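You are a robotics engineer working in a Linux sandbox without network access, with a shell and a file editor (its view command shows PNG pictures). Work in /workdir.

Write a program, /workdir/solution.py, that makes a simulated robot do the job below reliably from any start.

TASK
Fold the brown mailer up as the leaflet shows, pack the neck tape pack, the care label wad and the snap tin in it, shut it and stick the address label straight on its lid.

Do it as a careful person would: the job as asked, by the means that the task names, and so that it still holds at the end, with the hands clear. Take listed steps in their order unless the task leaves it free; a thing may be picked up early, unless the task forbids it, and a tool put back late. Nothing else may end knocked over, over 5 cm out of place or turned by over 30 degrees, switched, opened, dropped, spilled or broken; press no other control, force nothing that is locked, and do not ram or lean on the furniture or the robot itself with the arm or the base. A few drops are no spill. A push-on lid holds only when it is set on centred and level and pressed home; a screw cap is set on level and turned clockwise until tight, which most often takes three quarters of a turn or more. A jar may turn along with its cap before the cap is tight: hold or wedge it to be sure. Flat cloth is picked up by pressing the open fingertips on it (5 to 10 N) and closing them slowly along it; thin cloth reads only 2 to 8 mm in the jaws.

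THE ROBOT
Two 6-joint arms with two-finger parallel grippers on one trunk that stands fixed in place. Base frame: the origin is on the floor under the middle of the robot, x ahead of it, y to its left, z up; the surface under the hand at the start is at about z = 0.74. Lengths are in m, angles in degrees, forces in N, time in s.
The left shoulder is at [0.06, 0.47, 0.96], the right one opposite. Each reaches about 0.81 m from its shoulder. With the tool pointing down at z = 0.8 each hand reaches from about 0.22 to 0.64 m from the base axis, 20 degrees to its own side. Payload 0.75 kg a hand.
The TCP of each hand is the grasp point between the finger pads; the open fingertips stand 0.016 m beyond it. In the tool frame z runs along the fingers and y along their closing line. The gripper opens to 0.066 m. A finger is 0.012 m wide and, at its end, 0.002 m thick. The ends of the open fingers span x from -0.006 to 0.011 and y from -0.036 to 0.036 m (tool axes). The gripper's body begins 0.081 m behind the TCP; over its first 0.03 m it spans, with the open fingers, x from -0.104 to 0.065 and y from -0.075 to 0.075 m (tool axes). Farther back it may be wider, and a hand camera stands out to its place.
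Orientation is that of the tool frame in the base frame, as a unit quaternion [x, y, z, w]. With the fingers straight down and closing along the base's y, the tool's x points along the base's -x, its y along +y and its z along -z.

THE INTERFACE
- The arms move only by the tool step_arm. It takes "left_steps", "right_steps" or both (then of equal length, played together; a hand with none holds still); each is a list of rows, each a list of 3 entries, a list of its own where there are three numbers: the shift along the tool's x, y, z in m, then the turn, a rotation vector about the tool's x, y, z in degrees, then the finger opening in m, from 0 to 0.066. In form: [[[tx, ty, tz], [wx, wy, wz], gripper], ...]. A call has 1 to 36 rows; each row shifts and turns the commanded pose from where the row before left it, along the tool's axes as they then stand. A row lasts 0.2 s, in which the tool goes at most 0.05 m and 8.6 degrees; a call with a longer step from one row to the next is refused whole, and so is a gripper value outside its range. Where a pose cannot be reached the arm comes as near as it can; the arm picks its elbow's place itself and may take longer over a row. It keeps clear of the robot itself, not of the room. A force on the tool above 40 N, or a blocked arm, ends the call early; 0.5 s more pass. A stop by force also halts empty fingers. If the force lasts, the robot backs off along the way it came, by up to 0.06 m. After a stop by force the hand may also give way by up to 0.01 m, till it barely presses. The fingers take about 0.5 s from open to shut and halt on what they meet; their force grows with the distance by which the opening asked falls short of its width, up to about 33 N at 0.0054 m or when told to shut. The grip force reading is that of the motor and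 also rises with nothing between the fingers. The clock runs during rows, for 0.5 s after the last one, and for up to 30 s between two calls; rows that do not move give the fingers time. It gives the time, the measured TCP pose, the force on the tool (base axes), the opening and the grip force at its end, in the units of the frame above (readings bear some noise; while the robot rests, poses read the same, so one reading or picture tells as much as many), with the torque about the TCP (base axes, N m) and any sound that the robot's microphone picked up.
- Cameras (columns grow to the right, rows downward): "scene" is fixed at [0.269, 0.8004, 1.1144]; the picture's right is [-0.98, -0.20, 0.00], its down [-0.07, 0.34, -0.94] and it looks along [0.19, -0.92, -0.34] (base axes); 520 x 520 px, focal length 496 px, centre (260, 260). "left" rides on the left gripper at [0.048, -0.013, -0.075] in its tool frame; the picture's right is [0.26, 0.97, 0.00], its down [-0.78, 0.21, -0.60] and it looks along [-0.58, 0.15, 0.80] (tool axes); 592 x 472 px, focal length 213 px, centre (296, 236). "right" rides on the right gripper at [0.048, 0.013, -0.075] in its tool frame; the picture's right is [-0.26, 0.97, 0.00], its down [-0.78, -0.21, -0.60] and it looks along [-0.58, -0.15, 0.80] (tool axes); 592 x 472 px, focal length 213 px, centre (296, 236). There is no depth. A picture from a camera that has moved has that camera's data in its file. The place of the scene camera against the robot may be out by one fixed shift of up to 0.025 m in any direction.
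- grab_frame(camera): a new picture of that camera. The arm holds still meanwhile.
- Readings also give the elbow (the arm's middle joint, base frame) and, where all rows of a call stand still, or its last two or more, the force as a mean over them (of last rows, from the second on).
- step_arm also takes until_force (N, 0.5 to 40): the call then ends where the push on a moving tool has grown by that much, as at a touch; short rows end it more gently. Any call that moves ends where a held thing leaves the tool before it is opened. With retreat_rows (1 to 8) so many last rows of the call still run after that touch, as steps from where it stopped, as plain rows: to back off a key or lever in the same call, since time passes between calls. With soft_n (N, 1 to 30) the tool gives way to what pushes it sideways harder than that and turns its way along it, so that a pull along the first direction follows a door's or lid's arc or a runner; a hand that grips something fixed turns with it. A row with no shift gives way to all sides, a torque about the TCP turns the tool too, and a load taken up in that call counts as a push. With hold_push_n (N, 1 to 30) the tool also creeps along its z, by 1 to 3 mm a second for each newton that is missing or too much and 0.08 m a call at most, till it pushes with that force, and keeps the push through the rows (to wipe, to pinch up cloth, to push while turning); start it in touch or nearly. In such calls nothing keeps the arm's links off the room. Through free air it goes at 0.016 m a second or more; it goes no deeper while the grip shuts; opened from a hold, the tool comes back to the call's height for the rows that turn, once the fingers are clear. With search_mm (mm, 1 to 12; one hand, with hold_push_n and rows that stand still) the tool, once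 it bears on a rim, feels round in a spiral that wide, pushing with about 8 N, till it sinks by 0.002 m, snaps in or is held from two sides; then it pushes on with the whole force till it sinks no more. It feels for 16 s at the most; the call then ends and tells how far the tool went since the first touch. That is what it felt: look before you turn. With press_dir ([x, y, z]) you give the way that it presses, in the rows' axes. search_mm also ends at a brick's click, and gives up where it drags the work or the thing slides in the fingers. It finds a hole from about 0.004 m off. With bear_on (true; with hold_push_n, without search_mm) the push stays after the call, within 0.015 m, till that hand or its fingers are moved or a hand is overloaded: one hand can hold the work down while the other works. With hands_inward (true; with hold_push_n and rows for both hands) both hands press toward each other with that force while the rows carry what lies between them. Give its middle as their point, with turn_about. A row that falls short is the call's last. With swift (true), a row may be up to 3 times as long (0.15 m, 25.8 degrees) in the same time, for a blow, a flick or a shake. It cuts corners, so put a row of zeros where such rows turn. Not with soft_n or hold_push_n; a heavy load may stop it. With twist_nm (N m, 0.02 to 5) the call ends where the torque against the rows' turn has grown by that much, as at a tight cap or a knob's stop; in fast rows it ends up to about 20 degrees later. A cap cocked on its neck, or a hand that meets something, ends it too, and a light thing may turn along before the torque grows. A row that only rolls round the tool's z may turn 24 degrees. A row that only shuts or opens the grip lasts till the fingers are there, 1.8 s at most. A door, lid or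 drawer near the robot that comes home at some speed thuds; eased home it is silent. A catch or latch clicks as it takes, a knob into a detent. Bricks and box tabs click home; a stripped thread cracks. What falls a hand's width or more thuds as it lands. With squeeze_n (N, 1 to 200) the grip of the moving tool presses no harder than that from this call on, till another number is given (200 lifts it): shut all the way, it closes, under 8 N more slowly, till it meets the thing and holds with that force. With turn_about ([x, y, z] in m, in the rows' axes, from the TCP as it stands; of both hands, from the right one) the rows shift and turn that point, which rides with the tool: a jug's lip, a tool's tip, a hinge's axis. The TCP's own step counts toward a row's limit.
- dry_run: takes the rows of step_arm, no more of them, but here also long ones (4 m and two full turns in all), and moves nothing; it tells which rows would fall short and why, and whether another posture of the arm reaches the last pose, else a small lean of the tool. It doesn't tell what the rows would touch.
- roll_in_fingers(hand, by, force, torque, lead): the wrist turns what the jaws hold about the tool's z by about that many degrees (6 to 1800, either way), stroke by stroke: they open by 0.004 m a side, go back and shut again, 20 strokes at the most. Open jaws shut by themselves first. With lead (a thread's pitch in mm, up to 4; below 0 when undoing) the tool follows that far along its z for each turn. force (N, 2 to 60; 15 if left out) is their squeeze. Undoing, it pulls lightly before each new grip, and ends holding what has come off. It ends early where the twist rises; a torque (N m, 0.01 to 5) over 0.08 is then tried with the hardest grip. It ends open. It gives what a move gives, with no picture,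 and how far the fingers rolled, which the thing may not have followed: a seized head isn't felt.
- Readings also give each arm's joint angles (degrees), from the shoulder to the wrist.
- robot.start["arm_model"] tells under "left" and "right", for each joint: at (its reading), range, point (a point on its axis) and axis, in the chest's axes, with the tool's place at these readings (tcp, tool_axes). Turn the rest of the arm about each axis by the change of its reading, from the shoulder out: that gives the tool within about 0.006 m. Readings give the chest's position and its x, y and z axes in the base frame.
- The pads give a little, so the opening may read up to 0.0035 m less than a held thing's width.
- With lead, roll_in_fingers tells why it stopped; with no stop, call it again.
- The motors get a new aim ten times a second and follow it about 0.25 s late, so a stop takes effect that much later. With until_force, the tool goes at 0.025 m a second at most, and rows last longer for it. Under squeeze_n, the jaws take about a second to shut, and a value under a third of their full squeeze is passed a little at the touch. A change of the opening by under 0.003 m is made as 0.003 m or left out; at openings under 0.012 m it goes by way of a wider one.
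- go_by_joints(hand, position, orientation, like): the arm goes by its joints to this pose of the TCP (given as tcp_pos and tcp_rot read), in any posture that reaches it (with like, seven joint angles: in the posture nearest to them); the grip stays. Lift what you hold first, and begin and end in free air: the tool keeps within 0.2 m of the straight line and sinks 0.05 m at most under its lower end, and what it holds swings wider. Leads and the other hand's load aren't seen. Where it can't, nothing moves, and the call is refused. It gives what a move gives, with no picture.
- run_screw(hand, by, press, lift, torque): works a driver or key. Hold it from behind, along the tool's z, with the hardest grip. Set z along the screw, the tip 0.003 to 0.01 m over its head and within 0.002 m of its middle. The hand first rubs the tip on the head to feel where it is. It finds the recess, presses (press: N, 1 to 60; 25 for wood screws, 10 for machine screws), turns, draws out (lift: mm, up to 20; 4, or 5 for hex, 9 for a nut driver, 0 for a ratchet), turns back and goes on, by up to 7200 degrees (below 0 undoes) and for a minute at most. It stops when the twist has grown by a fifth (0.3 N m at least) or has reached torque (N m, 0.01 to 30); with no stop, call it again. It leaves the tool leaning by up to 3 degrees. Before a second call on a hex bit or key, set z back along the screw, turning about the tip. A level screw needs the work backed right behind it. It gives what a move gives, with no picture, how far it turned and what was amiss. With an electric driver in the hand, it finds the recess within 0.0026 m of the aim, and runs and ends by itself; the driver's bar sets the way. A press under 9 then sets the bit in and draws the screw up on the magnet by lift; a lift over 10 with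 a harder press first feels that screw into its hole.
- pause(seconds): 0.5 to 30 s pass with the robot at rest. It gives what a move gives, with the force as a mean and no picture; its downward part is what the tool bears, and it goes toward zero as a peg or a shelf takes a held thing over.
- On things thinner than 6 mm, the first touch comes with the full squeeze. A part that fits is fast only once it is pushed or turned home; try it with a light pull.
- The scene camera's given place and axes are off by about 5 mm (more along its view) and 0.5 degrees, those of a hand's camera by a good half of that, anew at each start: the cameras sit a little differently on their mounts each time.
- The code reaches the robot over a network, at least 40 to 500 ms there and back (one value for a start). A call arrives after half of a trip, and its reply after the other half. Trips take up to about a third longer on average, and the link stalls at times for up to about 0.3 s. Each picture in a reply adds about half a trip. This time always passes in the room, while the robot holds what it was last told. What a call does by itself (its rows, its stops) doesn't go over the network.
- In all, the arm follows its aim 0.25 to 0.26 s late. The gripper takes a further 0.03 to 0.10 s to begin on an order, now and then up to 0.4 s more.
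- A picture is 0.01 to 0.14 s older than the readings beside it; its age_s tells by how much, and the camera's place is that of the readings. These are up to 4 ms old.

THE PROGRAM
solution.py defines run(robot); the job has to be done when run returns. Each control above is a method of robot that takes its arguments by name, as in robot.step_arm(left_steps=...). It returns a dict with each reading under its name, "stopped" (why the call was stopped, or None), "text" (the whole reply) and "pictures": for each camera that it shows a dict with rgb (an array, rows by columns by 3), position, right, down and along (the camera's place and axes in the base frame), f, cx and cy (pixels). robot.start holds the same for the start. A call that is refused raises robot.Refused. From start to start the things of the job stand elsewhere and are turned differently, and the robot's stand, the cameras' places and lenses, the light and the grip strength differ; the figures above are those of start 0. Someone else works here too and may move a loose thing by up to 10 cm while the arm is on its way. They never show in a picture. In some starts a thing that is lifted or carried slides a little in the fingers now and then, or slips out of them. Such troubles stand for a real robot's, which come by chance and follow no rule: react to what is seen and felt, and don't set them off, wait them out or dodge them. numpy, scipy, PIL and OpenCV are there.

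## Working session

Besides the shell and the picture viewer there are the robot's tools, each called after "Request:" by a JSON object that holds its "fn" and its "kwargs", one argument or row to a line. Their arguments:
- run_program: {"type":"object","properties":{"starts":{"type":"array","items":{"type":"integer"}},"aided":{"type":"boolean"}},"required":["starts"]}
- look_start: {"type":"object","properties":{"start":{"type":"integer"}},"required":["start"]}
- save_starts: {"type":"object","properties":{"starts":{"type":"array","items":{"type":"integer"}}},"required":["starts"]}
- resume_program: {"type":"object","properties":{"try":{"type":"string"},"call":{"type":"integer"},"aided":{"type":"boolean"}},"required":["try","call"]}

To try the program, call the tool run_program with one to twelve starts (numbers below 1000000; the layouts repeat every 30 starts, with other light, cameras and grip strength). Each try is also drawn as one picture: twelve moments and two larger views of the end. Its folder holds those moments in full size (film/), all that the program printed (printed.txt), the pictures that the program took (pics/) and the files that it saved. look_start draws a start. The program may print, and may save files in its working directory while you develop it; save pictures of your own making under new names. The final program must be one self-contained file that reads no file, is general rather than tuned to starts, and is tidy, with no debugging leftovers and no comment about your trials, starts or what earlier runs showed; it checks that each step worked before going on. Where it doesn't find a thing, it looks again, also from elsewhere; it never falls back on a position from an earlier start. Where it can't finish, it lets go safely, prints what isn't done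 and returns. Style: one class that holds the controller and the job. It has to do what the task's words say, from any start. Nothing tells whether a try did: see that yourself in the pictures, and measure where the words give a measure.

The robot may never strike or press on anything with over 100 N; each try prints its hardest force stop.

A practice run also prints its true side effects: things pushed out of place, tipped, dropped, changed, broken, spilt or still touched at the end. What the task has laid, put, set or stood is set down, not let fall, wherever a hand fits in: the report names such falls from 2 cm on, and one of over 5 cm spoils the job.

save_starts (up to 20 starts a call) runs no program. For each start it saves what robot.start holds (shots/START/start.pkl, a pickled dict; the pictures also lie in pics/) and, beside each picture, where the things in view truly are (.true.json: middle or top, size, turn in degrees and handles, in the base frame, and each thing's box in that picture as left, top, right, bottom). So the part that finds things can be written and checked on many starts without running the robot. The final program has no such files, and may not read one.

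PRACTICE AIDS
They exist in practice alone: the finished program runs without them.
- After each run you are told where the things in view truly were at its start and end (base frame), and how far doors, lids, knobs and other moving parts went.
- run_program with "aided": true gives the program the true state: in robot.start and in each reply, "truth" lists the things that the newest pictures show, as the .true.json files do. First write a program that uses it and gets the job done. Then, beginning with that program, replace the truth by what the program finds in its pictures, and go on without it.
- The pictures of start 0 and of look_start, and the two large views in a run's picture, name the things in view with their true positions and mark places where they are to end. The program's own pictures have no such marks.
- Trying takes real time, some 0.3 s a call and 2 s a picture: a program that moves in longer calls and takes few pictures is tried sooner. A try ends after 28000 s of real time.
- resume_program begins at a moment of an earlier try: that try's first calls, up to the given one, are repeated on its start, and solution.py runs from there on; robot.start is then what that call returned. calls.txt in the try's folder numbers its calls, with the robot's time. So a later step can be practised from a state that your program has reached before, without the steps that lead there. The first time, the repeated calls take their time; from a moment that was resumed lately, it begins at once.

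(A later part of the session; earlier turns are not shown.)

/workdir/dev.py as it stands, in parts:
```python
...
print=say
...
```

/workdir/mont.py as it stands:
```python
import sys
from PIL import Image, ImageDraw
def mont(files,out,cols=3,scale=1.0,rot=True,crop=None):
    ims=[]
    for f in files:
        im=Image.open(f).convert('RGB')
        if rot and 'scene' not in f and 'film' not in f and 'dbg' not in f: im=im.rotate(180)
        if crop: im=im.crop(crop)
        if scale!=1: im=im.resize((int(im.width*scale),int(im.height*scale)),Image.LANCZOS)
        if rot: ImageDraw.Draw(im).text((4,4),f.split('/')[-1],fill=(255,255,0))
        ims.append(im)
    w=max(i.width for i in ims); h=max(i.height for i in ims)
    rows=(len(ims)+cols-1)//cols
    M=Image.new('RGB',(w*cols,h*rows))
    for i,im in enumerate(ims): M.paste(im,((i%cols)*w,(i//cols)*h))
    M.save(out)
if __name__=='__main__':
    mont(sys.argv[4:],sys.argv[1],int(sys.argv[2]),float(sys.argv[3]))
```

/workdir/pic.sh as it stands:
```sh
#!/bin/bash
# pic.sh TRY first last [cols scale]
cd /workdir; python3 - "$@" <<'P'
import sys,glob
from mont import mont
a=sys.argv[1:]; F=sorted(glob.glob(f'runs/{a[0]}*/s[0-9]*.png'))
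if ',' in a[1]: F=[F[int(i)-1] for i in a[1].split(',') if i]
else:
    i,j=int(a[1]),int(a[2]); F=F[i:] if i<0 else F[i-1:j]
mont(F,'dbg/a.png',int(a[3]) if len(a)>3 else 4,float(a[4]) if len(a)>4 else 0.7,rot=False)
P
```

Request:
{"fn": "run_program", "kwargs": {
  "starts": [1,12,0,9],
  "aided": true
}}

```text
start 1: the program ran to its end; ended at 761 s after 326 calls; force stops 0; side effects: tp box left side is still touched; tp box left inner is still touched; picture: runs/088_start1/film.png
truly, at the start (base frame, m): brown mailer middle [0.312, 0.146, 0.741], turned -114.0 degrees; neck tape pack middle [0.315, 0.462, 0.756], turned 74.0 degrees; brown mailer inside top [0.315, 0.145, 0.743], turned -114.0 degrees; care label wad middle [0.449, 0.43, 0.757], turned 81.0 degrees; snap tin middle [0.385, 0.449, 0.757], turned 77.0 degrees; address label middle [0.401, -0.204, 0.816], turned -92.0 degrees; brown mailer right outer wall middle [0.261, 0.032, 0.741], turned to -0.0 degrees (shut 90.0, open 0.0); brown mailer right wall top middle [0.246, 0.0, 0.741], turned to 0.0 degrees (shut 90.0, open 0.0); brown mailer right back ear middle [0.344, 0.006, 0.741], turned to 0.0 degrees (shut 90.0, open 0.0); brown mailer right inner wall middle [0.232, -0.031, 0.741], turned to 0.0 degrees (shut 90.0, open 0.0); brown mailer right front ear middle [0.186, 0.077, 0.741], turned to -0.0 degrees (shut 90.0, open 0.0); brown mailer back wall middle [0.392, 0.111, 0.741], turned to -0.0 degrees (shut 90.0, open 0.0); brown mailer right lid wing middle [0.428, -0.021, 0.741], turned to 0.0 degrees (shut 90.0, open 0.0); trim board middle [0.381, 0.446, 0.744], turned 77.0 degrees; brown mailer front wall middle [0.231, 0.182, 0.741], turned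 to 0.0 degrees (shut 90.0, open 0.0); brown mailer lid middle [0.471, 0.075, 0.741], turned to -0.0 degrees (shut 90.0, open 0.0)
truly, at the end (base frame, m): brown mailer middle [0.355, 0.087, 0.744], turned -92.0 degrees; neck tape pack middle [0.315, 0.462, 0.756], turned 74.0 degrees; brown mailer inside top [0.359, 0.087, 0.746], turned -92.0 degrees; care label wad middle [0.449, 0.43, 0.757], turned 81.0 degrees; snap tin middle [0.385, 0.449, 0.757], turned 77.0 degrees; address label middle [0.401, -0.204, 0.816], turned -92.0 degrees; brown mailer left outer wall middle [0.357, 0.181, 0.776], turned to 89.8 degrees (shut 90.0, open 0.0); brown mailer left inner wall middle [0.357, 0.174, 0.777], turned to 104.2 degrees (shut 90.0, open 0.0); brown mailer left front ear middle [0.325, 0.178, 0.774], turned to 89.5 degrees (shut 90.0, open 0.0); brown mailer left wall top middle [0.357, 0.178, 0.808], turned to 76.1 degrees (shut 90.0, open 0.0); brown mailer left back ear middle [0.391, 0.176, 0.776], turned to 89.5 degrees (shut 90.0, open 0.0); brown mailer front wall middle [0.298, 0.089, 0.775], turned to 89.0 degrees (shut 90.0, open 0.0); brown mailer back wall middle [0.414, 0.086, 0.776], turned to 85.2 degrees (shut 90.0, open 0.0); brown mailer left lid wing middle [0.444, 0.19, 0.857], turned to 13.4 degrees (shut 90.0, open 0.0); brown mailer lid middle [0.446, 0.085, 0.854], turned to -27.9 degrees (shut 90.0, open 0.0); brown mailer right lid wing middle [0.443, -0.02, 0.855], turned to 0.1 degrees (shut 90.0, open 0.0)
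truly, parts that move: brown mailer right outer wall turns from 90 (shut) to 0 (open) degrees: -0 at the start, -1.7 to 0.6 on the way, 0.1 at the end; brown mailer right wall top turns from 90 (shut) to 0 (open) degrees: 0 at the start, -0.1 to 1.2 on the way, -0 at the end; brown mailer right back ear turns from 90 (shut) to 0 (open) degrees: 0 at the start, -34.2 to 144.8 on the way, 86.2 at the end; brown mailer right inner wall turns from 90 (shut) to 0 (open) degrees: 0 at the start, 0 to 0.1 on the way, 0 at the end; brown mailer right front ear turns from 90 (shut) to 0 (open) degrees: -0 at the start, -70.1 to 145.3 on the way, 86.5 at the end; brown mailer back wall turns from 90 (shut) to 0 (open) degrees: -0 at the start, -0 to 158.3 on the way, 85.2 at the end; brown mailer right lid wing turns from 90 (shut) to 0 (open) degrees: 0 at the start, 0 to 0.1 on the way, 0.1 at the end; brown mailer front wall turns from 90 (shut) to 0 (open) degrees: 0 at the start, 0 to 160 on the way, 89 at the end

start 12: the program ran to its end; ended at 514 s after 258 calls; force stops 0; side effects: tp box right back ear is still touched; tp box left side is still touched; tp box left inner is still touched; tp box left dust is still touched; picture: runs/088_start12/film.png
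truly, at the start (base frame, m): brown mailer middle [0.319, 0.144, 0.741], turned -128.0 degrees; neck tape pack middle [0.52, 0.379, 0.756], turned -165.0 degrees; brown mailer inside top [0.322, 0.142, 0.743], turned -128.0 degrees; care label wad middle [0.478, 0.51, 0.757], turned -158.0 degrees; snap tin middle [0.495, 0.445, 0.757], turned -162.0 degrees; address label middle [0.374, -0.208, 0.816], turned -57.0 degrees; brown mailer right outer wall middle [0.243, 0.046, 0.741], turned to -0.0 degrees (shut 90.0, open 0.0); brown mailer right back ear middle [0.317, 0.001, 0.741], turned to 0.0 degrees (shut 90.0, open 0.0); brown mailer right wall top middle [0.221, 0.018, 0.741], turned to 0.0 degrees (shut 90.0, open 0.0); brown mailer right inner wall middle [0.2, -0.009, 0.741], turned to 0.0 degrees (shut 90.0, open 0.0); brown mailer right front ear middle [0.18, 0.107, 0.741], turned to -0.0 degrees (shut 90.0, open 0.0); brown mailer back wall middle [0.389, 0.091, 0.741], turned to -0.0 degrees (shut 90.0, open 0.0); brown mailer front wall middle [0.25, 0.198, 0.741], turned to 0.0 degrees (shut 90.0, open 0.0); brown mailer right lid wing middle [0.393, -0.046, 0.741], turned to 0.0 degrees (shut 90.0, open 0.0); brown mailer lid middle [0.457, 0.038, 0.741], turned to -0.0 degrees (shut 90.0, open 0.0); brown mailer left back ear middle [0.458, 0.182, 0.741], turned to 0.0 degrees (shut 90.0, open 0.0)
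truly, at the end (base frame, m): brown mailer middle [0.321, 0.077, 0.742], turned -110.0 degrees; neck tape pack middle [0.52, 0.379, 0.756], turned -165.0 degrees; brown mailer inside top [0.325, 0.075, 0.743], turned -110.0 degrees; care label wad middle [0.478, 0.51, 0.757], turned -158.0 degrees; snap tin middle [0.495, 0.445, 0.757], turned -162.0 degrees; brown mailer left wall top middle [0.377, 0.226, 0.741], turned to -0.1 degrees (shut 90.0, open 0.0); brown mailer right back ear middle [0.336, -0.051, 0.772], turned to -0.4 degrees (shut 90.0, open 0.0); brown mailer left inner wall middle [0.389, 0.259, 0.741], turned to 0.1 degrees (shut 90.0, open 0.0); brown mailer left outer wall middle [0.365, 0.194, 0.742], turned to 0.0 degrees (shut 90.0, open 0.0); brown mailer right lid wing middle [0.366, -0.052, 0.852], turned to 0.1 degrees (shut 90.0, open 0.0); brown mailer right outer wall middle [0.278, -0.041, 0.742], turned to 0.1 degrees (shut 90.0, open 0.0); brown mailer left front ear middle [0.324, 0.173, 0.771], turned to 86.4 degrees (shut 90.0, open 0.0); brown mailer right wall top middle [0.266, -0.073, 0.742], turned to -0.0 degrees (shut 90.0, open 0.0); brown mailer left back ear middle [0.384, 0.151, 0.772], turned to 86.8 degrees (shut 90.0, open 0.0); brown mailer right inner wall middle [0.254, -0.106, 0.742], turned to 0.0 degrees (shut 90.0, open 0.0); brown mailer right front ear middle [0.217, -0.003, 0.772], turned to -33.2 degrees (shut 90.0, open 0.0)
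truly, parts that move: brown mailer right outer wall turns from 90 (shut) to 0 (open) degrees: -0 at the start, -1.4 to 0.4 on the way, 0.1 at the end; brown mailer right back ear turns from 90 (shut) to 0 (open) degrees: 0 at the start, -34.4 to 0.1 on the way, -0.4 at the end; brown mailer right wall top turns from 90 (shut) to 0 (open) degrees: 0 at the start, -0.2 to 1 on the way, -0 at the end; brown mailer right inner wall turns from 90 (shut) to 0 (open) degrees: 0 at the start, 0 to 0.2 on the way, 0 at the end; brown mailer right front ear turns from 90 (shut) to 0 (open) degrees: -0 at the start, -67 to -0 on the way, -33.2 at the end; brown mailer back wall turns from 90 (shut) to 0 (open) degrees: -0 at the start, -0 to 158.9 on the way, 86.5 at the end; brown mailer front wall turns from 90 (shut) to 0 (open) degrees: 0 at the start, 0 to 158.8 on the way, 90.7 at the end; brown mailer right lid wing turns from 90 (shut) to 0 (open) degrees: 0 at the start, 0 to 0.1 on the way, 0.1 at the end

start 0: the program ran to its end; ended at 898 s after 422 calls; force stops 0; side effects: none; picture: runs/088_start0/film.png
truly, at the start (base frame, m): brown mailer middle [0.345, -0.038, 0.741], turned -85.0 degrees; neck tape pack middle [0.523, 0.207, 0.756], turned -171.0 degrees; brown mailer inside top [0.348, -0.038, 0.743], turned -85.0 degrees; care label wad middle [0.495, 0.343, 0.757], turned -164.0 degrees; snap tin middle [0.504, 0.276, 0.757], turned -168.0 degrees; address label middle [0.372, -0.342, 0.816], turned -75.0 degrees; brown mailer right outer wall middle [0.356, -0.163, 0.741], turned to -0.0 degrees (shut 90.0, open 0.0); brown mailer right front ear middle [0.269, -0.161, 0.741], turned to -0.0 degrees (shut 90.0,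 open 0.0); brown mailer right wall top middle [0.359, -0.198, 0.741], turned to 0.0 degrees (shut 90.0, open 0.0); brown mailer left inner wall middle [0.327, 0.155, 0.741], turned to 0.0 degrees (shut 90.0, open 0.0); brown mailer right inner wall middle [0.362, -0.232, 0.741], turned to 0.0 degrees (shut 90.0, open 0.0); brown mailer right back ear middle [0.441, -0.145, 0.741], turned to 0.0 degrees (shut 90.0, open 0.0); brown mailer left wall top middle [0.33, 0.121, 0.741], turned to 0.0 degrees (shut 90.0, open 0.0); brown mailer front wall middle [0.257, -0.046, 0.741], turned to 0.0 degrees (shut 90.0, open 0.0); brown mailer left outer wall middle [0.333, 0.086, 0.741], turned to -0.0 degrees (shut 90.0, open 0.0); brown mailer back wall middle [0.432, -0.03, 0.741], turned to -0.0 degrees (shut 90.0, open 0.0)
truly, at the end (base frame, m): brown mailer middle [0.369, 0.023, 0.741], turned -94.0 degrees; neck tape pack middle [0.523, 0.207, 0.756], turned -171.0 degrees; care label wad middle [0.495, 0.343, 0.757], turned -164.0 degrees; snap tin middle [0.504, 0.276, 0.757], turned -168.0 degrees; address label middle [0.372, -0.342, 0.816], turned -75.0 degrees; brown mailer right lid wing middle [0.429, -0.061, 0.864], turned to 95.7 degrees (shut 90.0, open 0.0); brown mailer right wall top middle [0.362, -0.067, 0.805], turned to 80.6 degrees (shut 90.0, open 0.0); brown mailer left wall top middle [0.375, 0.113, 0.805], turned to 84.2 degrees (shut 90.0, open 0.0); brown mailer left lid wing middle [0.44, 0.099, 0.864], turned to 93.4 degrees (shut 90.0, open 0.0); brown mailer left outer wall middle [0.376, 0.116, 0.773], turned to 89.6 degrees (shut 90.0, open 0.0); brown mailer right outer wall middle [0.362, -0.07, 0.773], turned to 89.6 degrees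 (shut 90.0, open 0.0); brown mailer left front ear middle [0.344, 0.115, 0.772], turned to 89.5 degrees (shut 90.0, open 0.0); brown mailer left inner wall middle [0.375, 0.109, 0.774], turned to 95.1 degrees (shut 90.0, open 0.0); brown mailer right inner wall middle [0.362, -0.063, 0.775], turned to 98.7 degrees (shut 90.0, open 0.0); label feeder middle [0.431, -0.327, 0.777], turned -75.0 degrees; brown mailer tuck flap middle [0.468, 0.016, 0.922], turned to 62.3 degrees (shut 90.0, open 0.0)
truly, parts that move: brown mailer right outer wall turns from 90 (shut) to 0 (open) degrees: -0 at the start, -2 to 90.4 on the way, 89.6 at the end; brown mailer right front ear turns from 90 (shut) to 0 (open) degrees: -0 at the start, -58.6 to 143.4 on the way, 89.5 at the end; brown mailer right wall top turns from 90 (shut) to 0 (open) degrees: 0 at the start, -1 to 97.5 on the way, 80.6 at the end; brown mailer left inner wall turns from 90 (shut) to 0 (open) degrees: 0 at the start, -0.3 to 99.2 on the way, 95.1 at the end; brown mailer right inner wall turns from 90 (shut) to 0 (open) degrees: 0 at the start, -0.2 to 109.3 on the way, 98.7 at the end; brown mailer right back ear turns from 90 (shut) to 0 (open) degrees: 0 at the start, -37.4 to 145.3 on the way, 89.5 at the end; brown mailer left wall top turns from 90 (shut) to 0 (open) degrees: 0 at the start, 0 to 98.4 on the way, 84.2 at the end; brown mailer front wall turns from 90 (shut) to 0 (open) degrees: 0 at the start, 0 to 156.2 on the way, 90.2 at the end

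start 9: the program ran to its end; ended at 777 s after 333 calls; force stops 0; side effects: tp box left side is still touched; tp box left inner is still touched; picture: runs/088_start9/film.png
truly, at the start (base frame, m): brown mailer middle [0.392, 0.172, 0.741], turned -65.0 degrees; neck tape pack middle [0.551, 0.43, 0.756], turned -117.0 degrees; brown mailer inside top [0.395, 0.174, 0.743], turned -65.0 degrees; care label wad middle [0.425, 0.487, 0.757], turned -110.0 degrees; snap tin middle [0.485, 0.455, 0.757], turned -114.0 degrees; address label middle [0.415, -0.206, 0.816], turned -69.0 degrees; brown mailer right front ear middle [0.362, 0.031, 0.741], turned to -0.0 degrees (shut 90.0, open 0.0); brown mailer front wall middle [0.312, 0.135, 0.741], turned to 0.0 degrees (shut 90.0, open 0.0); brown mailer right outer wall middle [0.444, 0.059, 0.741], turned to -0.0 degrees (shut 90.0, open 0.0); brown mailer right wall top middle [0.459, 0.027, 0.741], turned to 0.0 degrees (shut 90.0, open 0.0); brown mailer right inner wall middle [0.474, -0.004, 0.741], turned to 0.0 degrees (shut 90.0, open 0.0); brown mailer left inner wall middle [0.309, 0.348, 0.741], turned to 0.0 degrees (shut 90.0, open 0.0); trim board middle [0.489, 0.458, 0.744], turned -114.0 degrees; brown mailer left front ear middle [0.264, 0.24, 0.741], turned to -0.0 degrees (shut 90.0, open 0.0); brown mailer left wall top middle [0.324, 0.317, 0.741], turned to 0.0 degrees (shut 90.0, open 0.0); brown mailer left back ear middle [0.421, 0.313, 0.741], turned to 0.0 degrees (shut 90.0, open 0.0)
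truly, at the end (base frame, m): brown mailer middle [0.321, 0.002, 0.747], turned -90.0 degrees; neck tape pack middle [0.551, 0.43, 0.756], turned -117.0 degrees; brown mailer inside top [0.325, 0.002, 0.749], turned -90.0 degrees; care label wad middle [0.425, 0.487, 0.757], turned -110.0 degrees; snap tin middle [0.485, 0.455, 0.757], turned -114.0 degrees; address label middle [0.415, -0.206, 0.816], turned -69.0 degrees; brown mailer left front ear middle [0.289, 0.092, 0.776], turned to 89.9 degrees (shut 90.0, open 0.0); brown mailer left outer wall middle [0.321, 0.095, 0.777], turned to 90.4 degrees (shut 90.0, open 0.0); brown mailer left inner wall middle [0.321, 0.089, 0.781], turned to 118.8 degrees (shut 90.0, open 0.0); brown mailer left wall top middle [0.32, 0.093, 0.81], turned to 60.8 degrees (shut 90.0, open 0.0); brown mailer left back ear middle [0.357, 0.092, 0.78], turned to 89.9 degrees (shut 90.0, open 0.0); brown mailer front wall middle [0.264, 0.002, 0.778], turned to 89.0 degrees (shut 90.0, open 0.0); brown mailer back wall middle [0.382, 0.002, 0.779], turned to 81.6 degrees (shut 90.0, open 0.0); brown mailer left lid wing middle [0.413, 0.108, 0.857], turned to 13.9 degrees (shut 90.0, open 0.0); brown mailer lid middle [0.417, 0.004, 0.856], turned to -27.0 degrees (shut 90.0, open 0.0); brown mailer right front ear middle [0.289, -0.089, 0.779], turned to 86.2 degrees (shut 90.0, open 0.0)
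truly, parts that move: brown mailer right front ear turns from 90 (shut) to 0 (open) degrees: -0 at the start, -57 to 145.7 on the way, 86.2 at the end; brown mailer front wall turns from 90 (shut) to 0 (open) degrees: 0 at the start, 0 to 155.6 on the way, 89 at the end; brown mailer right outer wall turns from 90 (shut) to 0 (open) degrees: -0 at the start, -0.4 to 0.7 on the way, 0.4 at the end; brown mailer right wall top turns from 90 (shut) to 0 (open) degrees: 0 at the start, -0.1 to 0.3 on the way, -0 at the end; brown mailer right inner wall turns from 90 (shut) to 0 (open) degrees: 0 at the start, 0 to 0.3 on the way, 0.3 at the end; brown mailer left inner wall turns from 90 (shut) to 0 (open) degrees: 0 at the start, -0.4 to 120.6 on the way, 118.8 at the end; brown mailer left front ear turns from 90 (shut) to 0 (open) degrees: -0 at the start, -27.2 to 143.3 on the way, 89.9 at the end; brown mailer left wall top turns from 90 (shut) to 0 (open) degrees: 0 at the start, -1.1 to 63.1 on the way, 60.8 at the end
```

```bash
cd /workdir && for r in 088_start1 088_start12 088_start9; do echo == $r; grep -v 'pinch\|crease\|  text' runs/$r/out.txt | grep 'calibrated\|STAGE\|shift\|ERROR\|MARK\|STOP' | cut -c1-200; tail -12 runs/$r/out.txt | cut -c1-200; done; grep 'calibrated\|STAGE\|shift\|ERROR\|MARK\|STOP' runs/088_start0/out.txt | cut -c1-200
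```

```text
== 088_start1
    calibrated 14 [1.1 0.4 1.  0.6 0.6 1.3 0.7 0.9 1.9 1.2 0.8 0.9 1.3 0.8] [301.4 150.4 -23.9]
MARK cal call 50 t 98.5
    shift [  0.3   0.1 -24. ] [0.3 0.1 0. ] {'card': 18, 'way': 21, 'right room': 9, 'right ease': 9, 'left room': 23, 'left ease': 16}
    shift [ 0.3  0.1 -6.6] [0.3 0.1 0. ] {'card': 18, 'way': 26, 'right room': 9, 'right ease': 9, 'left room': 23, 'left ease': 16}
    STAGE operator.methodcaller('raise_walls') [ 0.3  0.1 -0.7] {'card': 21, 'way': 33, 'right room': 9, 'right ease': 9, 'left room': 23, 'left ease': 15}
MARK walls call 164 t 352.3
    STAGE operator.methodcaller('fold_ear', 'left', 'back') [ 0.3  0.1 -1.5] {'card': 17, 'way': 29, 'left room': 45, 'left ease': 5, 'right room': 34, 'right ease': 12}
    STAGE operator.methodcaller('fold_ear', 'left', 'front') [ 0.3  0.1 -1.5] {'card': 16, 'way': 28, 'left room': 21, 'left ease': 29, 'right room': 33, 'right ease': 12}
MARK lears call 208 t 473.3
    shift [ 0.3  0.1 -1.7] [0.3 0.1 0. ] {'card': 26, 'way': 34, 'right room': 14, 'right ease': 7, 'left room': 26, 'left ease': 11}
    STAGE operator.methodcaller('fold_ear', 'right', 'back') [ 0.3  0.1 -0.5] {'card': 23, 'way': 35, 'right room': 12, 'right ease': 8, 'left room': 26, 'left ease': 11}
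    shift [ 0.3  0.1 -0.1] [0.3 0.1 0. ] {'card': 25, 'way': 41, 'right room': 32, 'right ease': 14, 'left room': 76, 'left ease': 14}
    STAGE operator.methodcaller('fold_ear', 'right', 'front') [ 0.3  0.1 -0.3] {'card': 27, 'way': 39, 'right room': 30, 'right ease': 14, 'left room': 74, 'left ease': 14}
MARK ears call 276 t 644.2
    STAGE operator.methodcaller('roll_left_wall') [ 0.3  0.1 -1.1] {'card': 31, 'way': 43, 'left room': 18, 'left ease': 9, 'right room': 48, 'right ease': 11}
  STOP 305 step_arm stopped in row 13 (left hand): the held thing left the tool; the commanded pose is now the measured one
  STOP 308 step_arm stopped in row 3 (left hand): the held thing left the tool; the commanded pose is now the measured one
  STOP 315 step_arm stopped in row 5 (left hand): the held thing left the tool; the commanded pose is now the measured one
  STOP 322 step_arm stopped in row 8 (left hand): the held thing left the tool; the commanded pose is now the measured one
ERROR Setback('the tabs of the left wall did not click home') run:1637 > go:1634 > <lambda>:1627 > perform:1532 > roll_left_wall:1315 > finish_roll:1329 > lock_side:1284 > check:985
[290] see box [0.345, 0.093, 0.741] -1 t0 F=92 B=88 L=-30? lw=13? | l[ -0.7 188.6  75.4] F[ 7 -3 -4] r[  5.  -34.8   3.1] F[ 1  0 16]
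      fit 0.78 [334.   96.5  -1.2] {'left inner': 19.5}
    pinch side flap 2.1
[295] raised box [0.344, 0.094, 0.742] -1 t0 F=90 B=88 L=-30? lw=13? | l[ -2.1  99.1 110.5] F[-6  8 -3] r[  4.5 -34.6   3.3] F[ 1  0 17]
  STOP 305 step_arm stopped in row 13 (left hand): the held thing left the tool; the commanded pose is now the measured one
[307] lifted box [0.344, 0.093, 0.741] -1 t0 F=89 B=87 L=-29 lw=13 | l[-3.3 90.1 21.3] F[ 1 -2  1] r[ -21.6 -189.2  166.7] F[0 0 0]
  STOP 308 step_arm stopped in row 3 (left hand): the held thing left the tool; the commanded pose is now the measured one
[314] lifted box [0.348, 0.089, 0.741] -1 t0 F=89 B=86 L=-28 lw=13 | l[-1.6 90.  25.9] F[ 4 -8 -4] r[ -21.7 -189.3  166.5] F[1 0 0]
  STOP 315 step_arm stopped in row 5 (left hand): the held thing left the tool; the commanded pose is now the measured one
[321] lifted box [0.351, 0.089, 0.741] -2 t0 F=89 B=86 L=-28 lw=13 | l[-1.6 91.2 27.5] F[ 4 -8 -5] r[ -21.7 -189.3  166.6] F[0 0 1]
  STOP 322 step_arm stopped in row 8 (left hand): the held thing left the tool; the commanded pose is now the measured one
ERROR Setback('the tabs of the left wall did not click home') run:1637 > go:1634 > <lambda>:1627 > perform:1532 > roll_left_wall:1315 > finish_roll:1329 > lock_side:1284 > check:985
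== 088_start12
    calibrated 14 [0.5 1.6 0.9 1.2 0.9 0.4 0.5 1.6 1.1 0.9 0.7 1.1 1.3 1.2] [317.4 149.2 -37. ]
MARK cal call 50 t 86.5
    shift [  0.3   0.1 -37. ] [0.3 0.1 0. ] {'card': 15, 'way': 22, 'right room': 9, 'right ease': 7, 'left room': 15, 'left ease': 18}
    shift [ 0.3  0.1 -7.6] [0.3 0.1 0. ] {'card': 15, 'way': 18, 'right room': 9, 'right ease': 7, 'left room': 15, 'left ease': 18}
    STAGE operator.methodcaller('raise_walls') [ 0.3  0.1 -2.3] {'card': 9, 'way': 21, 'right room': 9, 'right ease': 8, 'left room': 19, 'left ease': 17}
MARK walls call 182 t 345.4
    shift [ 0.3  0.1 -2.1] [  0.4   0.1 -30. ] {'card': 28, 'way': 35, 'right room': 15, 'right ease': 13, 'left room': 20, 'left ease': 8}
    STAGE operator.methodcaller('fold_ear', 'left', 'back') [  0.4   0.1 -29.3] {'card': 30, 'way': 42, 'right room': 16, 'right ease': 12, 'left room': 22, 'left ease': 8}
    STAGE operator.methodcaller('fold_ear', 'left', 'front') [  0.4   0.1 -29.4] {'card': 29, 'way': 41, 'right room': 16, 'right ease': 12, 'left room': 98, 'left ease': 33}
MARK lears call 238 t 472.5
    shift [  0.4   0.1 -28.7] [  0.3   0.1 -20. ] {'card': 18, 'way': 34, 'right room': 8, 'right ease': 4, 'left room': 100, 'left ease': 20}
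    STAGE operator.methodcaller('fold_ear', 'right', 'back') [  0.3   0.1 -19.5] {'card': 19, 'way': 31, 'right room': 9, 'right ease': 4, 'left room': 99, 'left ease': 20}
ERROR Setback('the right hand cannot reach [ 0.3 -0.   0.8]') run:1637 > go:1634 > <lambda>:1626 > perform:1532 > fold_ear:1221 > play:443 > move:376 > rows_to:340
    pinch front ear 1.9
[228] ear box [0.358, 0.056, 0.743] -30 t0 F=88 B=89 L=-30? lw=15? | l[-40.6  59.9  41.4] F[ 3 -6 -4] r[  -1.  -165.6    5. ] F[ 2  2 16]
[238] see box [0.357, 0.055, 0.741] -29 t0 F=92? B=89? L=-30? lw=15 | l[-14.7 190.5 172.5] F[ 7 -3 -2] r[ -21.7 -188.5  168.8] F[ 3  7 -1]
      fit 1.06 [356.7  60.3 -28.7] {'front': 92.1, 'back': 89.0, 'lid': -29.6, 'left front ear': 82.8}
MARK lears call 238 t 472.5
    shift [  0.4   0.1 -28.7] [  0.3   0.1 -20. ] {'card': 18, 'way': 34, 'right room': 8, 'right ease': 4, 'left room': 100, 'left ease': 20}
    pinch front wall 2.3
[250] see box [0.321, 0.077, 0.741] -20 t0 F=91? B=86? L=-29? lw=15 | l[-19.3 186.8 172.1] F[ 6 -2 -2] r[ -20.6 -191.4  168.6] F[0 1 2]
      fit 0.87 [320.9  81.3 -19.5] {}
    STAGE operator.methodcaller('fold_ear', 'right', 'back') [  0.3   0.1 -19.5] {'card': 19, 'way': 31, 'right room': 9, 'right ease': 4, 'left room': 99, 'left ease': 20}
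    pinch back ear 1.9
ERROR Setback('the right hand cannot reach [ 0.3 -0.   0.8]') run:1637 > go:1634 > <lambda>:1626 > perform:1532 > fold_ear:1221 > play:443 > move:376 > rows_to:340
== 088_start9
    calibrated 12 [0.9 0.5 1.2 1.  1.2 0.6 0.8 1.2 1.  1.1 1.  1. ] [393.8 175.3  25.1]
MARK cal call 46 t 91.1
    shift [ 0.4  0.2 25.3] [0.3 0.1 0. ] {'card': 5, 'way': 0, 'right room': 8, 'right ease': 13, 'left room': 6, 'left ease': 18}
    shift [0.3 0.1 7.1] [0.3 0.1 0. ] {'card': 20, 'way': 18, 'right room': 9, 'right ease': 9, 'left room': 23, 'left ease': 16}
    STAGE operator.methodcaller('raise_walls') [0.3 0.1 3.3] {'card': 12, 'way': 24, 'right room': 9, 'right ease': 8, 'left room': 12, 'left ease': 19}
MARK walls call 170 t 369.1
    STAGE operator.methodcaller('fold_ear', 'left', 'back') [0.3 0.1 4.7] {'card': 19, 'way': 31, 'right room': 36, 'right ease': 19, 'left room': 34, 'left ease': 4}
    STAGE operator.methodcaller('fold_ear', 'left', 'front') [0.3 0.1 4.3] {'card': 20, 'way': 32, 'right room': 36, 'right ease': 18, 'left room': 13, 'left ease': 22}
MARK lears call 214 t 490.2
    shift [0.3 0.1 4.1] [0.3 0.1 0. ] {'card': 30, 'way': 34, 'right room': 9, 'right ease': 11, 'left room': 26, 'left ease': 13}
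    STAGE operator.methodcaller('fold_ear', 'right', 'back') [0.3 0.1 0.7] {'card': 34, 'way': 46, 'right room': 8, 'right ease': 11, 'left room': 27, 'left ease': 13}
    shift [0.3 0.1 1.3] [0.3 0.  0. ] {'card': 23, 'way': 38, 'right room': 14, 'right ease': 18, 'left room': 46, 'left ease': 18}
    STAGE operator.methodcaller('fold_ear', 'right', 'front') [0.3 0.  1. ] {'card': 22, 'way': 34, 'right room': 14, 'right ease': 19, 'left room': 41, 'left ease': 18}
MARK ears call 282 t 659.6
    STAGE operator.methodcaller('roll_left_wall') [0.3 0.  0.8] {'card': 25, 'way': 37, 'right room': 22, 'right ease': 18, 'left room': 31, 'left ease': 10}
  STOP 315 step_arm stopped in row 3 (left hand): the held thing left the tool; the commanded pose is now the measured one
  STOP 322 step_arm stopped in row 4 (left hand): the held thing left the tool; the commanded pose is now the measured one
  STOP 329 step_arm stopped in row 9 (left hand): the held thing left the tool; the commanded pose is now the measured one
ERROR Setback('the tabs of the left wall did not click home') run:1637 > go:1634 > <lambda>:1627 > perform:1532 > roll_left_wall:1315 > finish_roll:1329 > lock_side:1284 > check:985
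      fit 0.87 [305.7  17.    0.4] {}
[298] see box [0.304, 0.011, 0.741] 0 t0 F=92 B=83 L=-28? lw=14? | l[ -0.2 189.7  76.7] F[ 6 -6 -4] r[  3.3 -35.5   3. ] F[-1 -2 16]
      fit 0.9 [306.7  14.4   0.4] {'left inner': 21.1}
    pinch side flap 2.6
[303] raised box [0.304, 0.012, 0.742] 0 t0 F=90 B=83 L=-28? lw=14 | l[  0.2 100.2 111.5] F[-6 10 -4] r[  3.2 -34.7   3.4] F[ 0  0 15]
[314] lifted box [0.307, 0.013, 0.742] 1 t0 F=89 B=82 L=-27 lw=14 | l[-1.4 91.  21.8] F[ 4 -8  0] r[ -20.8 -187.4  169.8] F[ 1 -2  3]
  STOP 315 step_arm stopped in row 3 (left hand): the held thing left the tool; the commanded pose is now the measured one
[321] lifted box [0.313, 0.01, 0.743] 1 t1 F=89 B=82 L=-27 lw=14 | l[ 0.5 87.6 30. ] F[ 3 -6 -4] r[ -20.9 -187.8  169.3] F[1 0 0]
  STOP 322 step_arm stopped in row 4 (left hand): the held thing left the tool; the commanded pose is now the measured one
[328] lifted box [0.32, 0.012, 0.742] 3 t0 F=89 B=81 L=-27 lw=14 | l[ 0.1 90.3 33.4] F[ 1 -1 -2] r[ -21.1 -188.1  169. ] F[1 0 0]
  STOP 329 step_arm stopped in row 9 (left hand): the held thing left the tool; the commanded pose is now the measured one
ERROR Setback('the tabs of the left wall did not click home') run:1637 > go:1634 > <lambda>:1627 > perform:1532 > roll_left_wall:1315 > finish_roll:1329 > lock_side:1284 > check:985
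    calibrated 14 [1.  1.2 0.9 1.1 0.9 0.7 0.4 1.  1.5 1.5 1.5 0.7 1.1 0.3] [344.3 -39.6   4.8]
MARK cal call 50 t 85.0
    shift [ 0.3 -0.   4.7] [ 0.3 -0.   0. ] {'card': 20, 'way': 17, 'left room': 11, 'left ease': 6, 'right room': 9, 'right ease': 9}
    STAGE operator.methodcaller('raise_walls') [ 0.3 -0.   1. ] {'card': 18, 'way': 30, 'left room': 11, 'left ease': 5, 'right room': 9, 'right ease': 10}
MARK walls call 160 t 300.1
    STAGE operator.methodcaller('fold_ear', 'left', 'back') [ 0.3 -0.  -0.4] {'card': 29, 'way': 41, 'left room': 53, 'left ease': 13, 'right room': 36, 'right ease': 20}
    STAGE operator.methodcaller('fold_ear', 'left', 'front') [ 0.3 -0.  -0.7] {'card': 28, 'way': 40, 'left room': 29, 'left ease': 21, 'right room': 36, 'right ease': 20}
MARK lears call 204 t 411.5
    STAGE operator.methodcaller('fold_ear', 'right', 'back') [ 0.3 -0.  -1. ] {'card': 28, 'way': 40, 'left room': 74, 'left ease': 21, 'right room': 19, 'right ease': 10}
    STAGE operator.methodcaller('fold_ear', 'right', 'front') [ 0.3 -0.  -0.3] {'card': 27, 'way': 39, 'left room': 74, 'left ease': 20, 'right room': 29, 'right ease': 24}
MARK ears call 248 t 521.4
    STAGE operator.methodcaller('roll_left_wall') [ 0.3 -0.  -0.1] {'card': 28, 'way': 40, 'left room': 63, 'left ease': 15, 'right room': 50, 'right ease': 25}
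  STOP 276 step_arm stopped in row 15 (left hand): the held thing left the tool; the commanded pose is now the measured one
  STOP 279 step_arm stopped in row 4 (left hand): the held thing left the tool; the commanded pose is now the measured one
MARK left call 288 t 604.7
    shift [ 0.3 -0.  -0.1] [0.4 0.1 0. ] {'card': 43, 'way': 58, 'left room': 29, 'left ease': 26, 'right room': 31, 'right ease': 16}
    STAGE operator.methodcaller('begin_right_wall') [ 0.4  0.1 -3. ] {'card': 36, 'way': 48, 'left room': 36, 'left ease': 26, 'right room': 30, 'right ease': 12}
  STOP 335 step_arm stopped in row 14 (right hand): the held thing left the tool; the commanded pose is now the measured one
  STOP 338 step_arm stopped in row 3 (right hand): the held thing left the tool; the commanded pose is now the measured one
MARK right call 350 t 724.5
    STAGE operator.methodcaller('fold_lid_flaps', 'left') [ 0.4  0.  -4.9] {'card': 71, 'way': 83, 'left room': 52, 'left ease': 18, 'right room': 28, 'right ease': 16}
MARK lwing call 392 t 826.5
    STAGE operator.methodcaller('fold_lid_flaps', 'right') [ 0.4  0.  -4.7] {'card': 72, 'way': 84, 'left room': 40, 'left ease': 33, 'right room': 21, 'right ease': 16}
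MARK wings call 422 t 897.3
```

```bash
cd /workdir && for r in 088_start1 088_start12 088_start9 088_start0 087_start8; do echo == $r; grep 'crease\|slip' runs/$r/out.txt | tr -s ' ' | sed 's/crease//' | awk '{printf "%s:%.0f ", $1,$2}'; echo; grep '^\[' runs/$r/out.txt | grep -o '^\[[0-9]*\] [a-z]*\|F=[0-9]*?\? B=[0-9]*?\?' | tr '\n' ' ' | sed 's/\[[0-9]*\] [a-z]* \[/[/g; s/\[[0-9]*\] [a-z]* \[/[/g' | cut -c1-900; echo; grep -o "'front': [0-9.]*, 'back': [0-9.]*" runs/$r/out.txt | tr -d "'" | sed 's/front: //; s/, back: /\//' | tr '\n' ' '; echo; done
```

```text
== 088_start1
9.0:140 10.5:144 12.0:147 13.5:149 15.0:153 16.5:158 slip:-1 9.0:143 10.5:146 12.0:149 13.5:151 15.0:154 16.5:160 
[86] see [120]  [129] see F=91 B=64 [131] see F=136 B=66 [141] front F=155 B=70 [145] see F=94? B=62 [157] back F=93 B=157 [164] see F=93? B=87? [176] ear F=93 B=87 [186] see F=93? B=89? [198] ear F=87 B=89 [208] see F=91? B=89? [220] see F=91? B=86? [232] ear F=91 B=86 [242] see F=91? B=89? [254] see F=92? B=89? [266] ear F=89 B=89 [276] see F=92? B=88? [283] see F=92 B=88 [290] see F=92 B=88 [295] raised F=90 B=88 [307] lifted F=89 B=87 [314] lifted F=89 B=86 [321] lifted F=89 B=86 

90.0/63.4 94.0/87.5 94.1/89.2 92.2/88.8 91.9/89.2 93.0/88.6 
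== 088_start12
9.0:139 10.5:143 12.0:146 13.5:148 15.0:149 16.5:150 18.0:153 19.5:157 slip:-1 9.0:142 10.5:145 12.0:148 13.5:150 15.0:153 16.5:160 
[86] see [104] see [136]  [145] see F=88 B=64 [147] see F=135 B=65 [159] front F=152 B=70 [163] see F=93? B=62 [175] back F=93 B=157 [182] see F=93? B=88? [194] see F=93? B=80? [206] ear F=93? B=87 [216] see F=93? B=87? [228] ear F=88 B=89 [238] see F=92? B=89? [250] see F=91? B=86? 

89.3/63.0 93.4/88.2 94.0/89.4 92.1/89.0 
== 088_start9
9.0:141 10.5:145 12.0:148 13.5:150 15.0:152 16.5:153 18.0:155 slip:-2 9.0:145 10.5:148 12.0:151 13.5:154 15.0:156 16.5:161 
[82] see [114] up [134] see F=88 B=66 [136] see F=134 B=66 [147] front F=150 B=70 [151] see F=92? B=61 [163] back F=92 B=154 [170] see F=91? B=84? [182] ear F=91? B=86 [192] see F=91? B=86? [204] ear F=90 B=87 [214] see F=92? B=87? [226] see F=91? B=83? [238] ear F=91 B=87 [248] see F=91? B=88? [260] see F=90? B=83? [272] ear F=88 B=83 [282] see F=92? B=83? [289] see F=92 B=83 [298] see F=92 B=83 [303] raised F=90 B=83 [314] lifted F=89 B=82 [321] lifted F=89 B=82 [328] lifted F=89 B=81 

77.7/62.9 91.2/84.1 91.6/87.8 92.0/87.7 90.5/88.0 90.5/83.1 
== 088_start0
9.0:140 10.5:143 12.0:146 13.5:149 15.0:150 16.5:152 18.0:155 slip:-1 9.0:140 10.5:143 12.0:146 13.5:149 15.0:151 16.5:156 18.0:162 
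[79] see [109] see [123] see F=90 B=62 [125] see F=134 B=65 [136] front F=152 B=69 [140] see F=92? B=59 [153] back F=92 B=158 [160] see F=92? B=86? [172] ear F=92 B=87 [182] see F=92? B=90? [194] ear F=88 B=90 [204] see F=92? B=90? [216] ear F=92 B=87 [226] see F=92? B=89? [238] ear F=88 B=89 [248] see F=92? B=89? [255] see F=92 B=89 [261] see F=92 B=89 [266] raised F=89 B=89 [278] lifted F=89 B=88 [288] see F=89? B=88? [300] see F=90? B=88? [309] see F=90 B=88? [318] see F=90 B=88? [323] raised F=90 B=88? [337] lifted F=90 B=88 [350] see F=90? B=89? [359] see F=90 B=89 [364] tuck F=90 B=89? [369] see F=90 B=90 [374] left F=90 B=90? [380] pushed F=90 B=90? [383] crimped F=90 B=90? [392] see F=90? B=90? [399] see F=90 B=90 [404] right F=90 B=90? [410] pushed F=90 B=90? [413] crimped F=90 B=90? [422] see F=90? B=90? 

84.0/61.4 91.9/87.4 92.0/90.8 92.3/90.6 92.2/89.7 91.0/89.6 
== 087_start8
9.0:140 10.5:143 12.0:146 13.5:148 15.0:151 16.5:152 18.0:155 slip:-3 9.0:140 10.5:143 12.0:146 13.5:149 15.0:151 16.5:156 18.0:162 
[74] see [103] see [117] see F=88 B=65 [119] see F=134 B=67 [130] front F=151 B=70 [134] see F=91? B=59 [147] back F=91 B=158 [154] see F=91? B=88? [166] ear F=91? B=86 [177] ear F=86 B=86? [187] see F=90? B=86? [199] ear F=90? B=86 [210] ear F=88 B=89 [220] see F=92? B=89? [227] see F=92 B=89 [236] see F=92 B=89 [241] raised F=88 B=88 [253] lifted F=87 B=88 [262] see F=88? B=88? [271] see F=88 B=88 [280] see F=88 B=88? [285] raised F=88 B=88? [299] lifted F=88 B=88 [309] see F=89? B=89? [318] see F=89 B=89 [323] tuck F=89 B=89? [328] see F=89 B=90 [333] left F=89 B=90? [339] pushed F=89 B=90? [342] crimped F=90 B=90? [351] see F=90? B=90? [360] see F=90 B=90 [365] right F=90 B=90? [371] pushed F=90 B=90? [374] crimped F=90 B=90? [383] see F=90? B=90? 

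83.8/61.2 91.0/88.8 90.3/91.1 91.0/89.5 
```

```bash
cd /workdir && for r in 088_start1 088_start0; do grep -A28 'raise_side>pinch\|pinch>grip' runs/$r/trace.txt | grep 'start_roll\|lock_side' | head -16 | cut -c1-150; echo; done; ls runs/088_start1/s*.png | wc -l; ./pic.sh 088_start1 -6 0 3 0.9
```

```text
299 t699 roll_left_wall>start_roll lx10 [ -3.2 196.6  69.8] F[-7  3  3] g65.8 
300 t703 roll_left_wall>start_roll lx14 [-1.1 75.  38.9] F[0 2 4] g47.2 
304 t715 finish_roll>lock_side lx4 [-2.6 73.6 22. ] F[-4  4  4] g34.2 
305 t719 finish_roll>lock_side lx15 [-3.9 89.1 21.7] F[ 1 -2  0] g16.0 stopped in row 13 (left hand): the held thing left the tool; the commanded pose
306 t721 finish_roll>lock_side lx2 [-3.3 90.1 21.3] F[ 1 -2  1] g13.9 
308 t723 finish_roll>lock_side lx7 [-1.4 86.9 24.2] F[-2  3  0] g8.3 stopped in row 3 (left hand): the held thing left the tool; the commanded pose is
309 t725 finish_roll>lock_side lx4 [-1.6 86.7 22. ] F[ 5 -7 -4] g8.2 
310 t727 lock_side>grip lx5 [-2.2 87.3 22.2] F[ 5 -6  0] g8.6 
311 t729 finish_roll>lock_side lx5 [-3.7 89.  13.1] F[ 1 -2 10] g9.1 
312 t731 finish_roll>lock_side lx2 [ 1.2 85.8 17.7] F[-1  0  0] g8.2 
313 t735 finish_roll>lock_side lx16 [-1.6 90.  25.9] F[ 4 -8 -4] g19.2 
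315 t738 finish_roll>lock_side lx10 [-0.8 86.4 26.7] F[-1  4  1] g9.0 stopped in row 5 (left hand): the held thing left the tool; the commanded pose i
316 t740 finish_roll>lock_side lx5 [-0.3 85.5 26.2] F[ 3 -5  0] g8.2 
317 t742 lock_side>grip lx5 [-0.2 85.1 26.2] F[ 3 -5  1] g8.6 
318 t744 finish_roll>lock_side lx5 [-1.6 86.7 15.9] F[ 2 -3 12] g9.1 
319 t745 finish_roll>lock_side lx2 [ 1.9 83.  19. ] F[-1  0  0] g8.2 

270 t569 roll_left_wall>start_roll lx10 [ -1.9 196.9  70.4] F[-6  4  3] g65.5 
271 t573 roll_left_wall>start_roll lx14 [ 1.1 75.  42.6] F[-6 14 10] g45.9 
275 t585 finish_roll>lock_side lx4 [-2.2 74.7 23.6] F[-5  9  4] g34.7 
276 t589 finish_roll>lock_side lx15 [-0.2 86.7 27.7] F[ 3 -6  0] g15.1 stopped in row 15 (left hand): the held thing left the tool; the commanded pose
277 t590 finish_roll>lock_side lx1 [-2.4 91.9 25.6] F[ 2 -4 -1] g15.1 
279 t592 finish_roll>lock_side lx7 [-0.  87.4 32.3] F[-2  6  0] g10.4 stopped in row 4 (left hand): the held thing left the tool; the commanded pose i
280 t593 finish_roll>lock_side lx3 [ 1.4 85.2 31.7] F[ 5 -9 -4] g10.4 
327 t682 begin_right_wall>start_roll rx10 [  -5.1 -200.2   68.1] F[-4 -4  2] g65.5 
328 t686 begin_right_wall>start_roll rx14 [ -1.2 -73.2  41.7] F[ -5 -12   6] g45.9 
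334 t700 finish_roll>lock_side rx4 [ -5.4 -75.1  20.8] F[-2 -7  3] g36.7 
335 t704 finish_roll>lock_side rx15 [ -4.5 -87.8  23.9] F[-1 -1  0] g16.2 stopped in row 14 (right hand): the held thing left the tool; the commanded 
336 t705 finish_roll>lock_side rx1 [ -4.7 -90.8  20.4] F[3 6 4] g15.1 
338 t707 finish_roll>lock_side rx7 [ -2.6 -87.5  25.8] F[ 0 -1  1] g11.8 stopped in row 3 (right hand): the held thing left the tool; the commanded po
339 t709 finish_roll>lock_side rx4 [ -2.3 -87.1  26.4] F[ 5  8 -4] g10.4 
340 t711 lock_side>grip rx5 [ -2.5 -87.2  26.4] F[ 2  4 -1] g9.0 
341 t712 finish_roll>lock_side rx5 [ -5.6 -90.8  10. ] F[ 0  1 10] g9.2 

52
```

View /workdir/dbg/a.png

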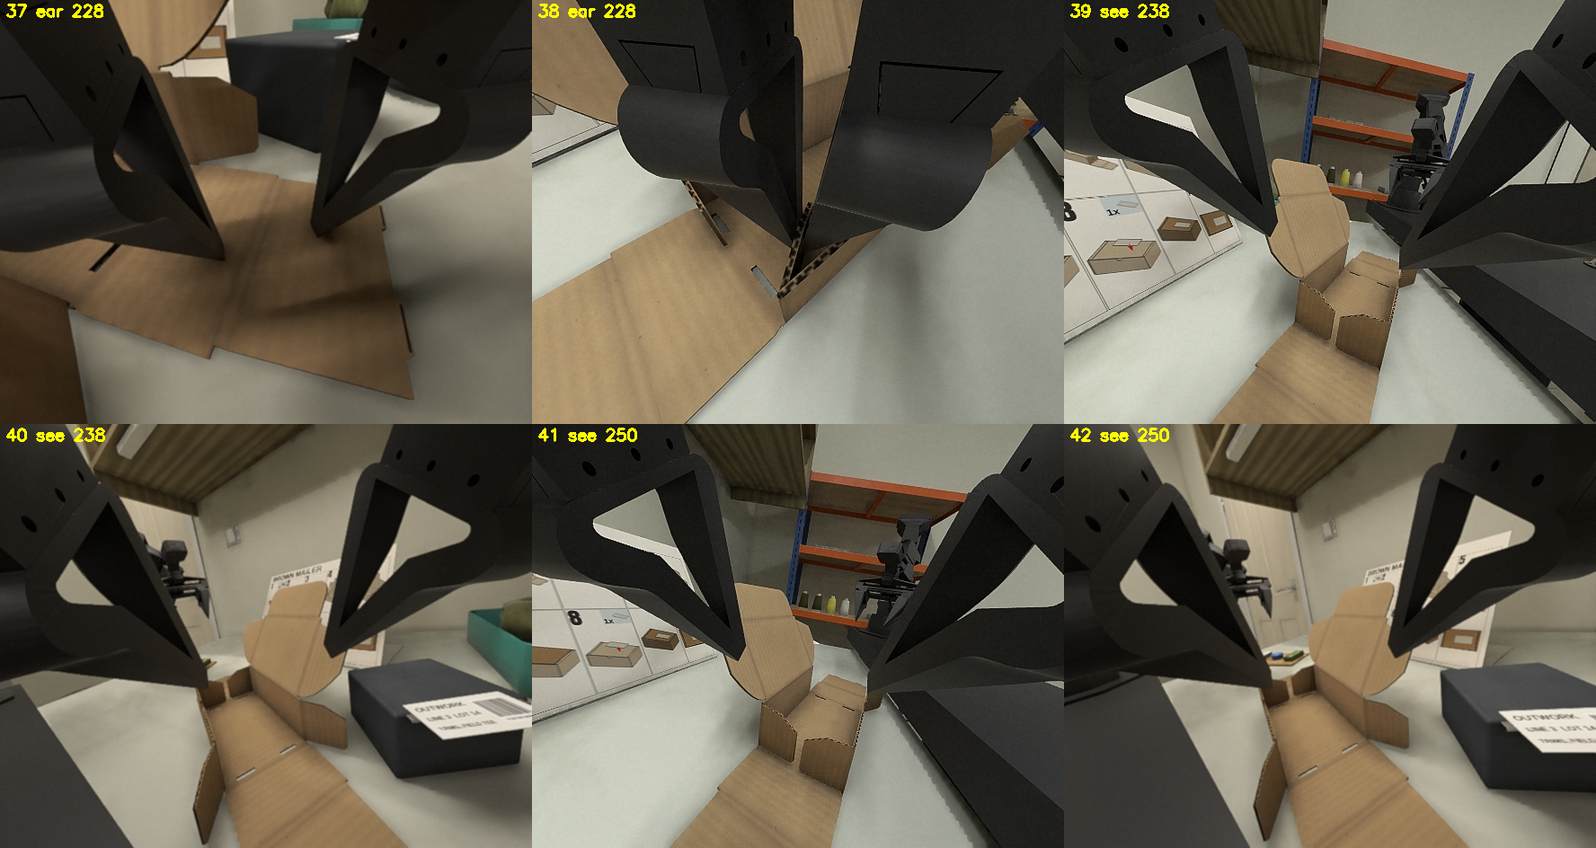

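```bash
cd /workdir && sed -i "s|glob.glob(f'runs/{a\[0\]}\*/s\[0-9\]\*.png')|glob.glob(f'runs/{a[0]}/s[0-9]*.png') or glob.glob(f'runs/{a[0]}*/s[0-9]*.png')|" pic.sh && ./pic.sh 088_start1 -6 0 3 0.9; grep '^\[\|text' runs/088_start1/out.txt | tail -8 | cut -c1-100; python3 - <<'E'
import json,glob
for r in ('088_start1','088_start0','087_start8'):
  for f in sorted(glob.glob(f'/workdir/runs/{r}/pics/*.true.json'))[-3:]: print(f)
E
ls runs/088_start1 | grep -v '^s0\|view'
```

```text
[266] ear box [0.345, 0.095, 0.742] -1 t0 F=89 B=89 L=-30? lw=13? | l[ -1.5 166.5   4.3] F[ 0  1 13]
[276] see box [0.345, 0.095, 0.742] -1 t0 F=92? B=88? L=-30? lw=13 | l[-21.3 192.  170.1] F[ 6 -1 -3
[283] see box [0.345, 0.095, 0.741] -1 t0 F=92 B=88 L=-30 lw=13? | l[  0.4 213.9  49.4] F[-6  3  3] 
[290] see box [0.345, 0.093, 0.741] -1 t0 F=92 B=88 L=-30? lw=13? | l[ -0.7 188.6  75.4] F[ 7 -3 -4]
[295] raised box [0.344, 0.094, 0.742] -1 t0 F=90 B=88 L=-30? lw=13? | l[ -2.1  99.1 110.5] F[-6  8 
[307] lifted box [0.344, 0.093, 0.741] -1 t0 F=89 B=87 L=-29 lw=13 | l[-3.3 90.1 21.3] F[ 1 -2  1] r
[314] lifted box [0.348, 0.089, 0.741] -1 t0 F=89 B=86 L=-28 lw=13 | l[-1.6 90.  25.9] F[ 4 -8 -4] r
[321] lifted box [0.351, 0.089, 0.741] -2 t0 F=89 B=86 L=-28 lw=13 | l[-1.6 91.2 27.5] F[ 4 -8 -5] r
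cal.pkl
calls.txt
ears.pkl
film
film.png
lears.pkl
out.txt
over46.pkl
pics
printed.txt
solution.py
trace.txt
walls.pkl
```

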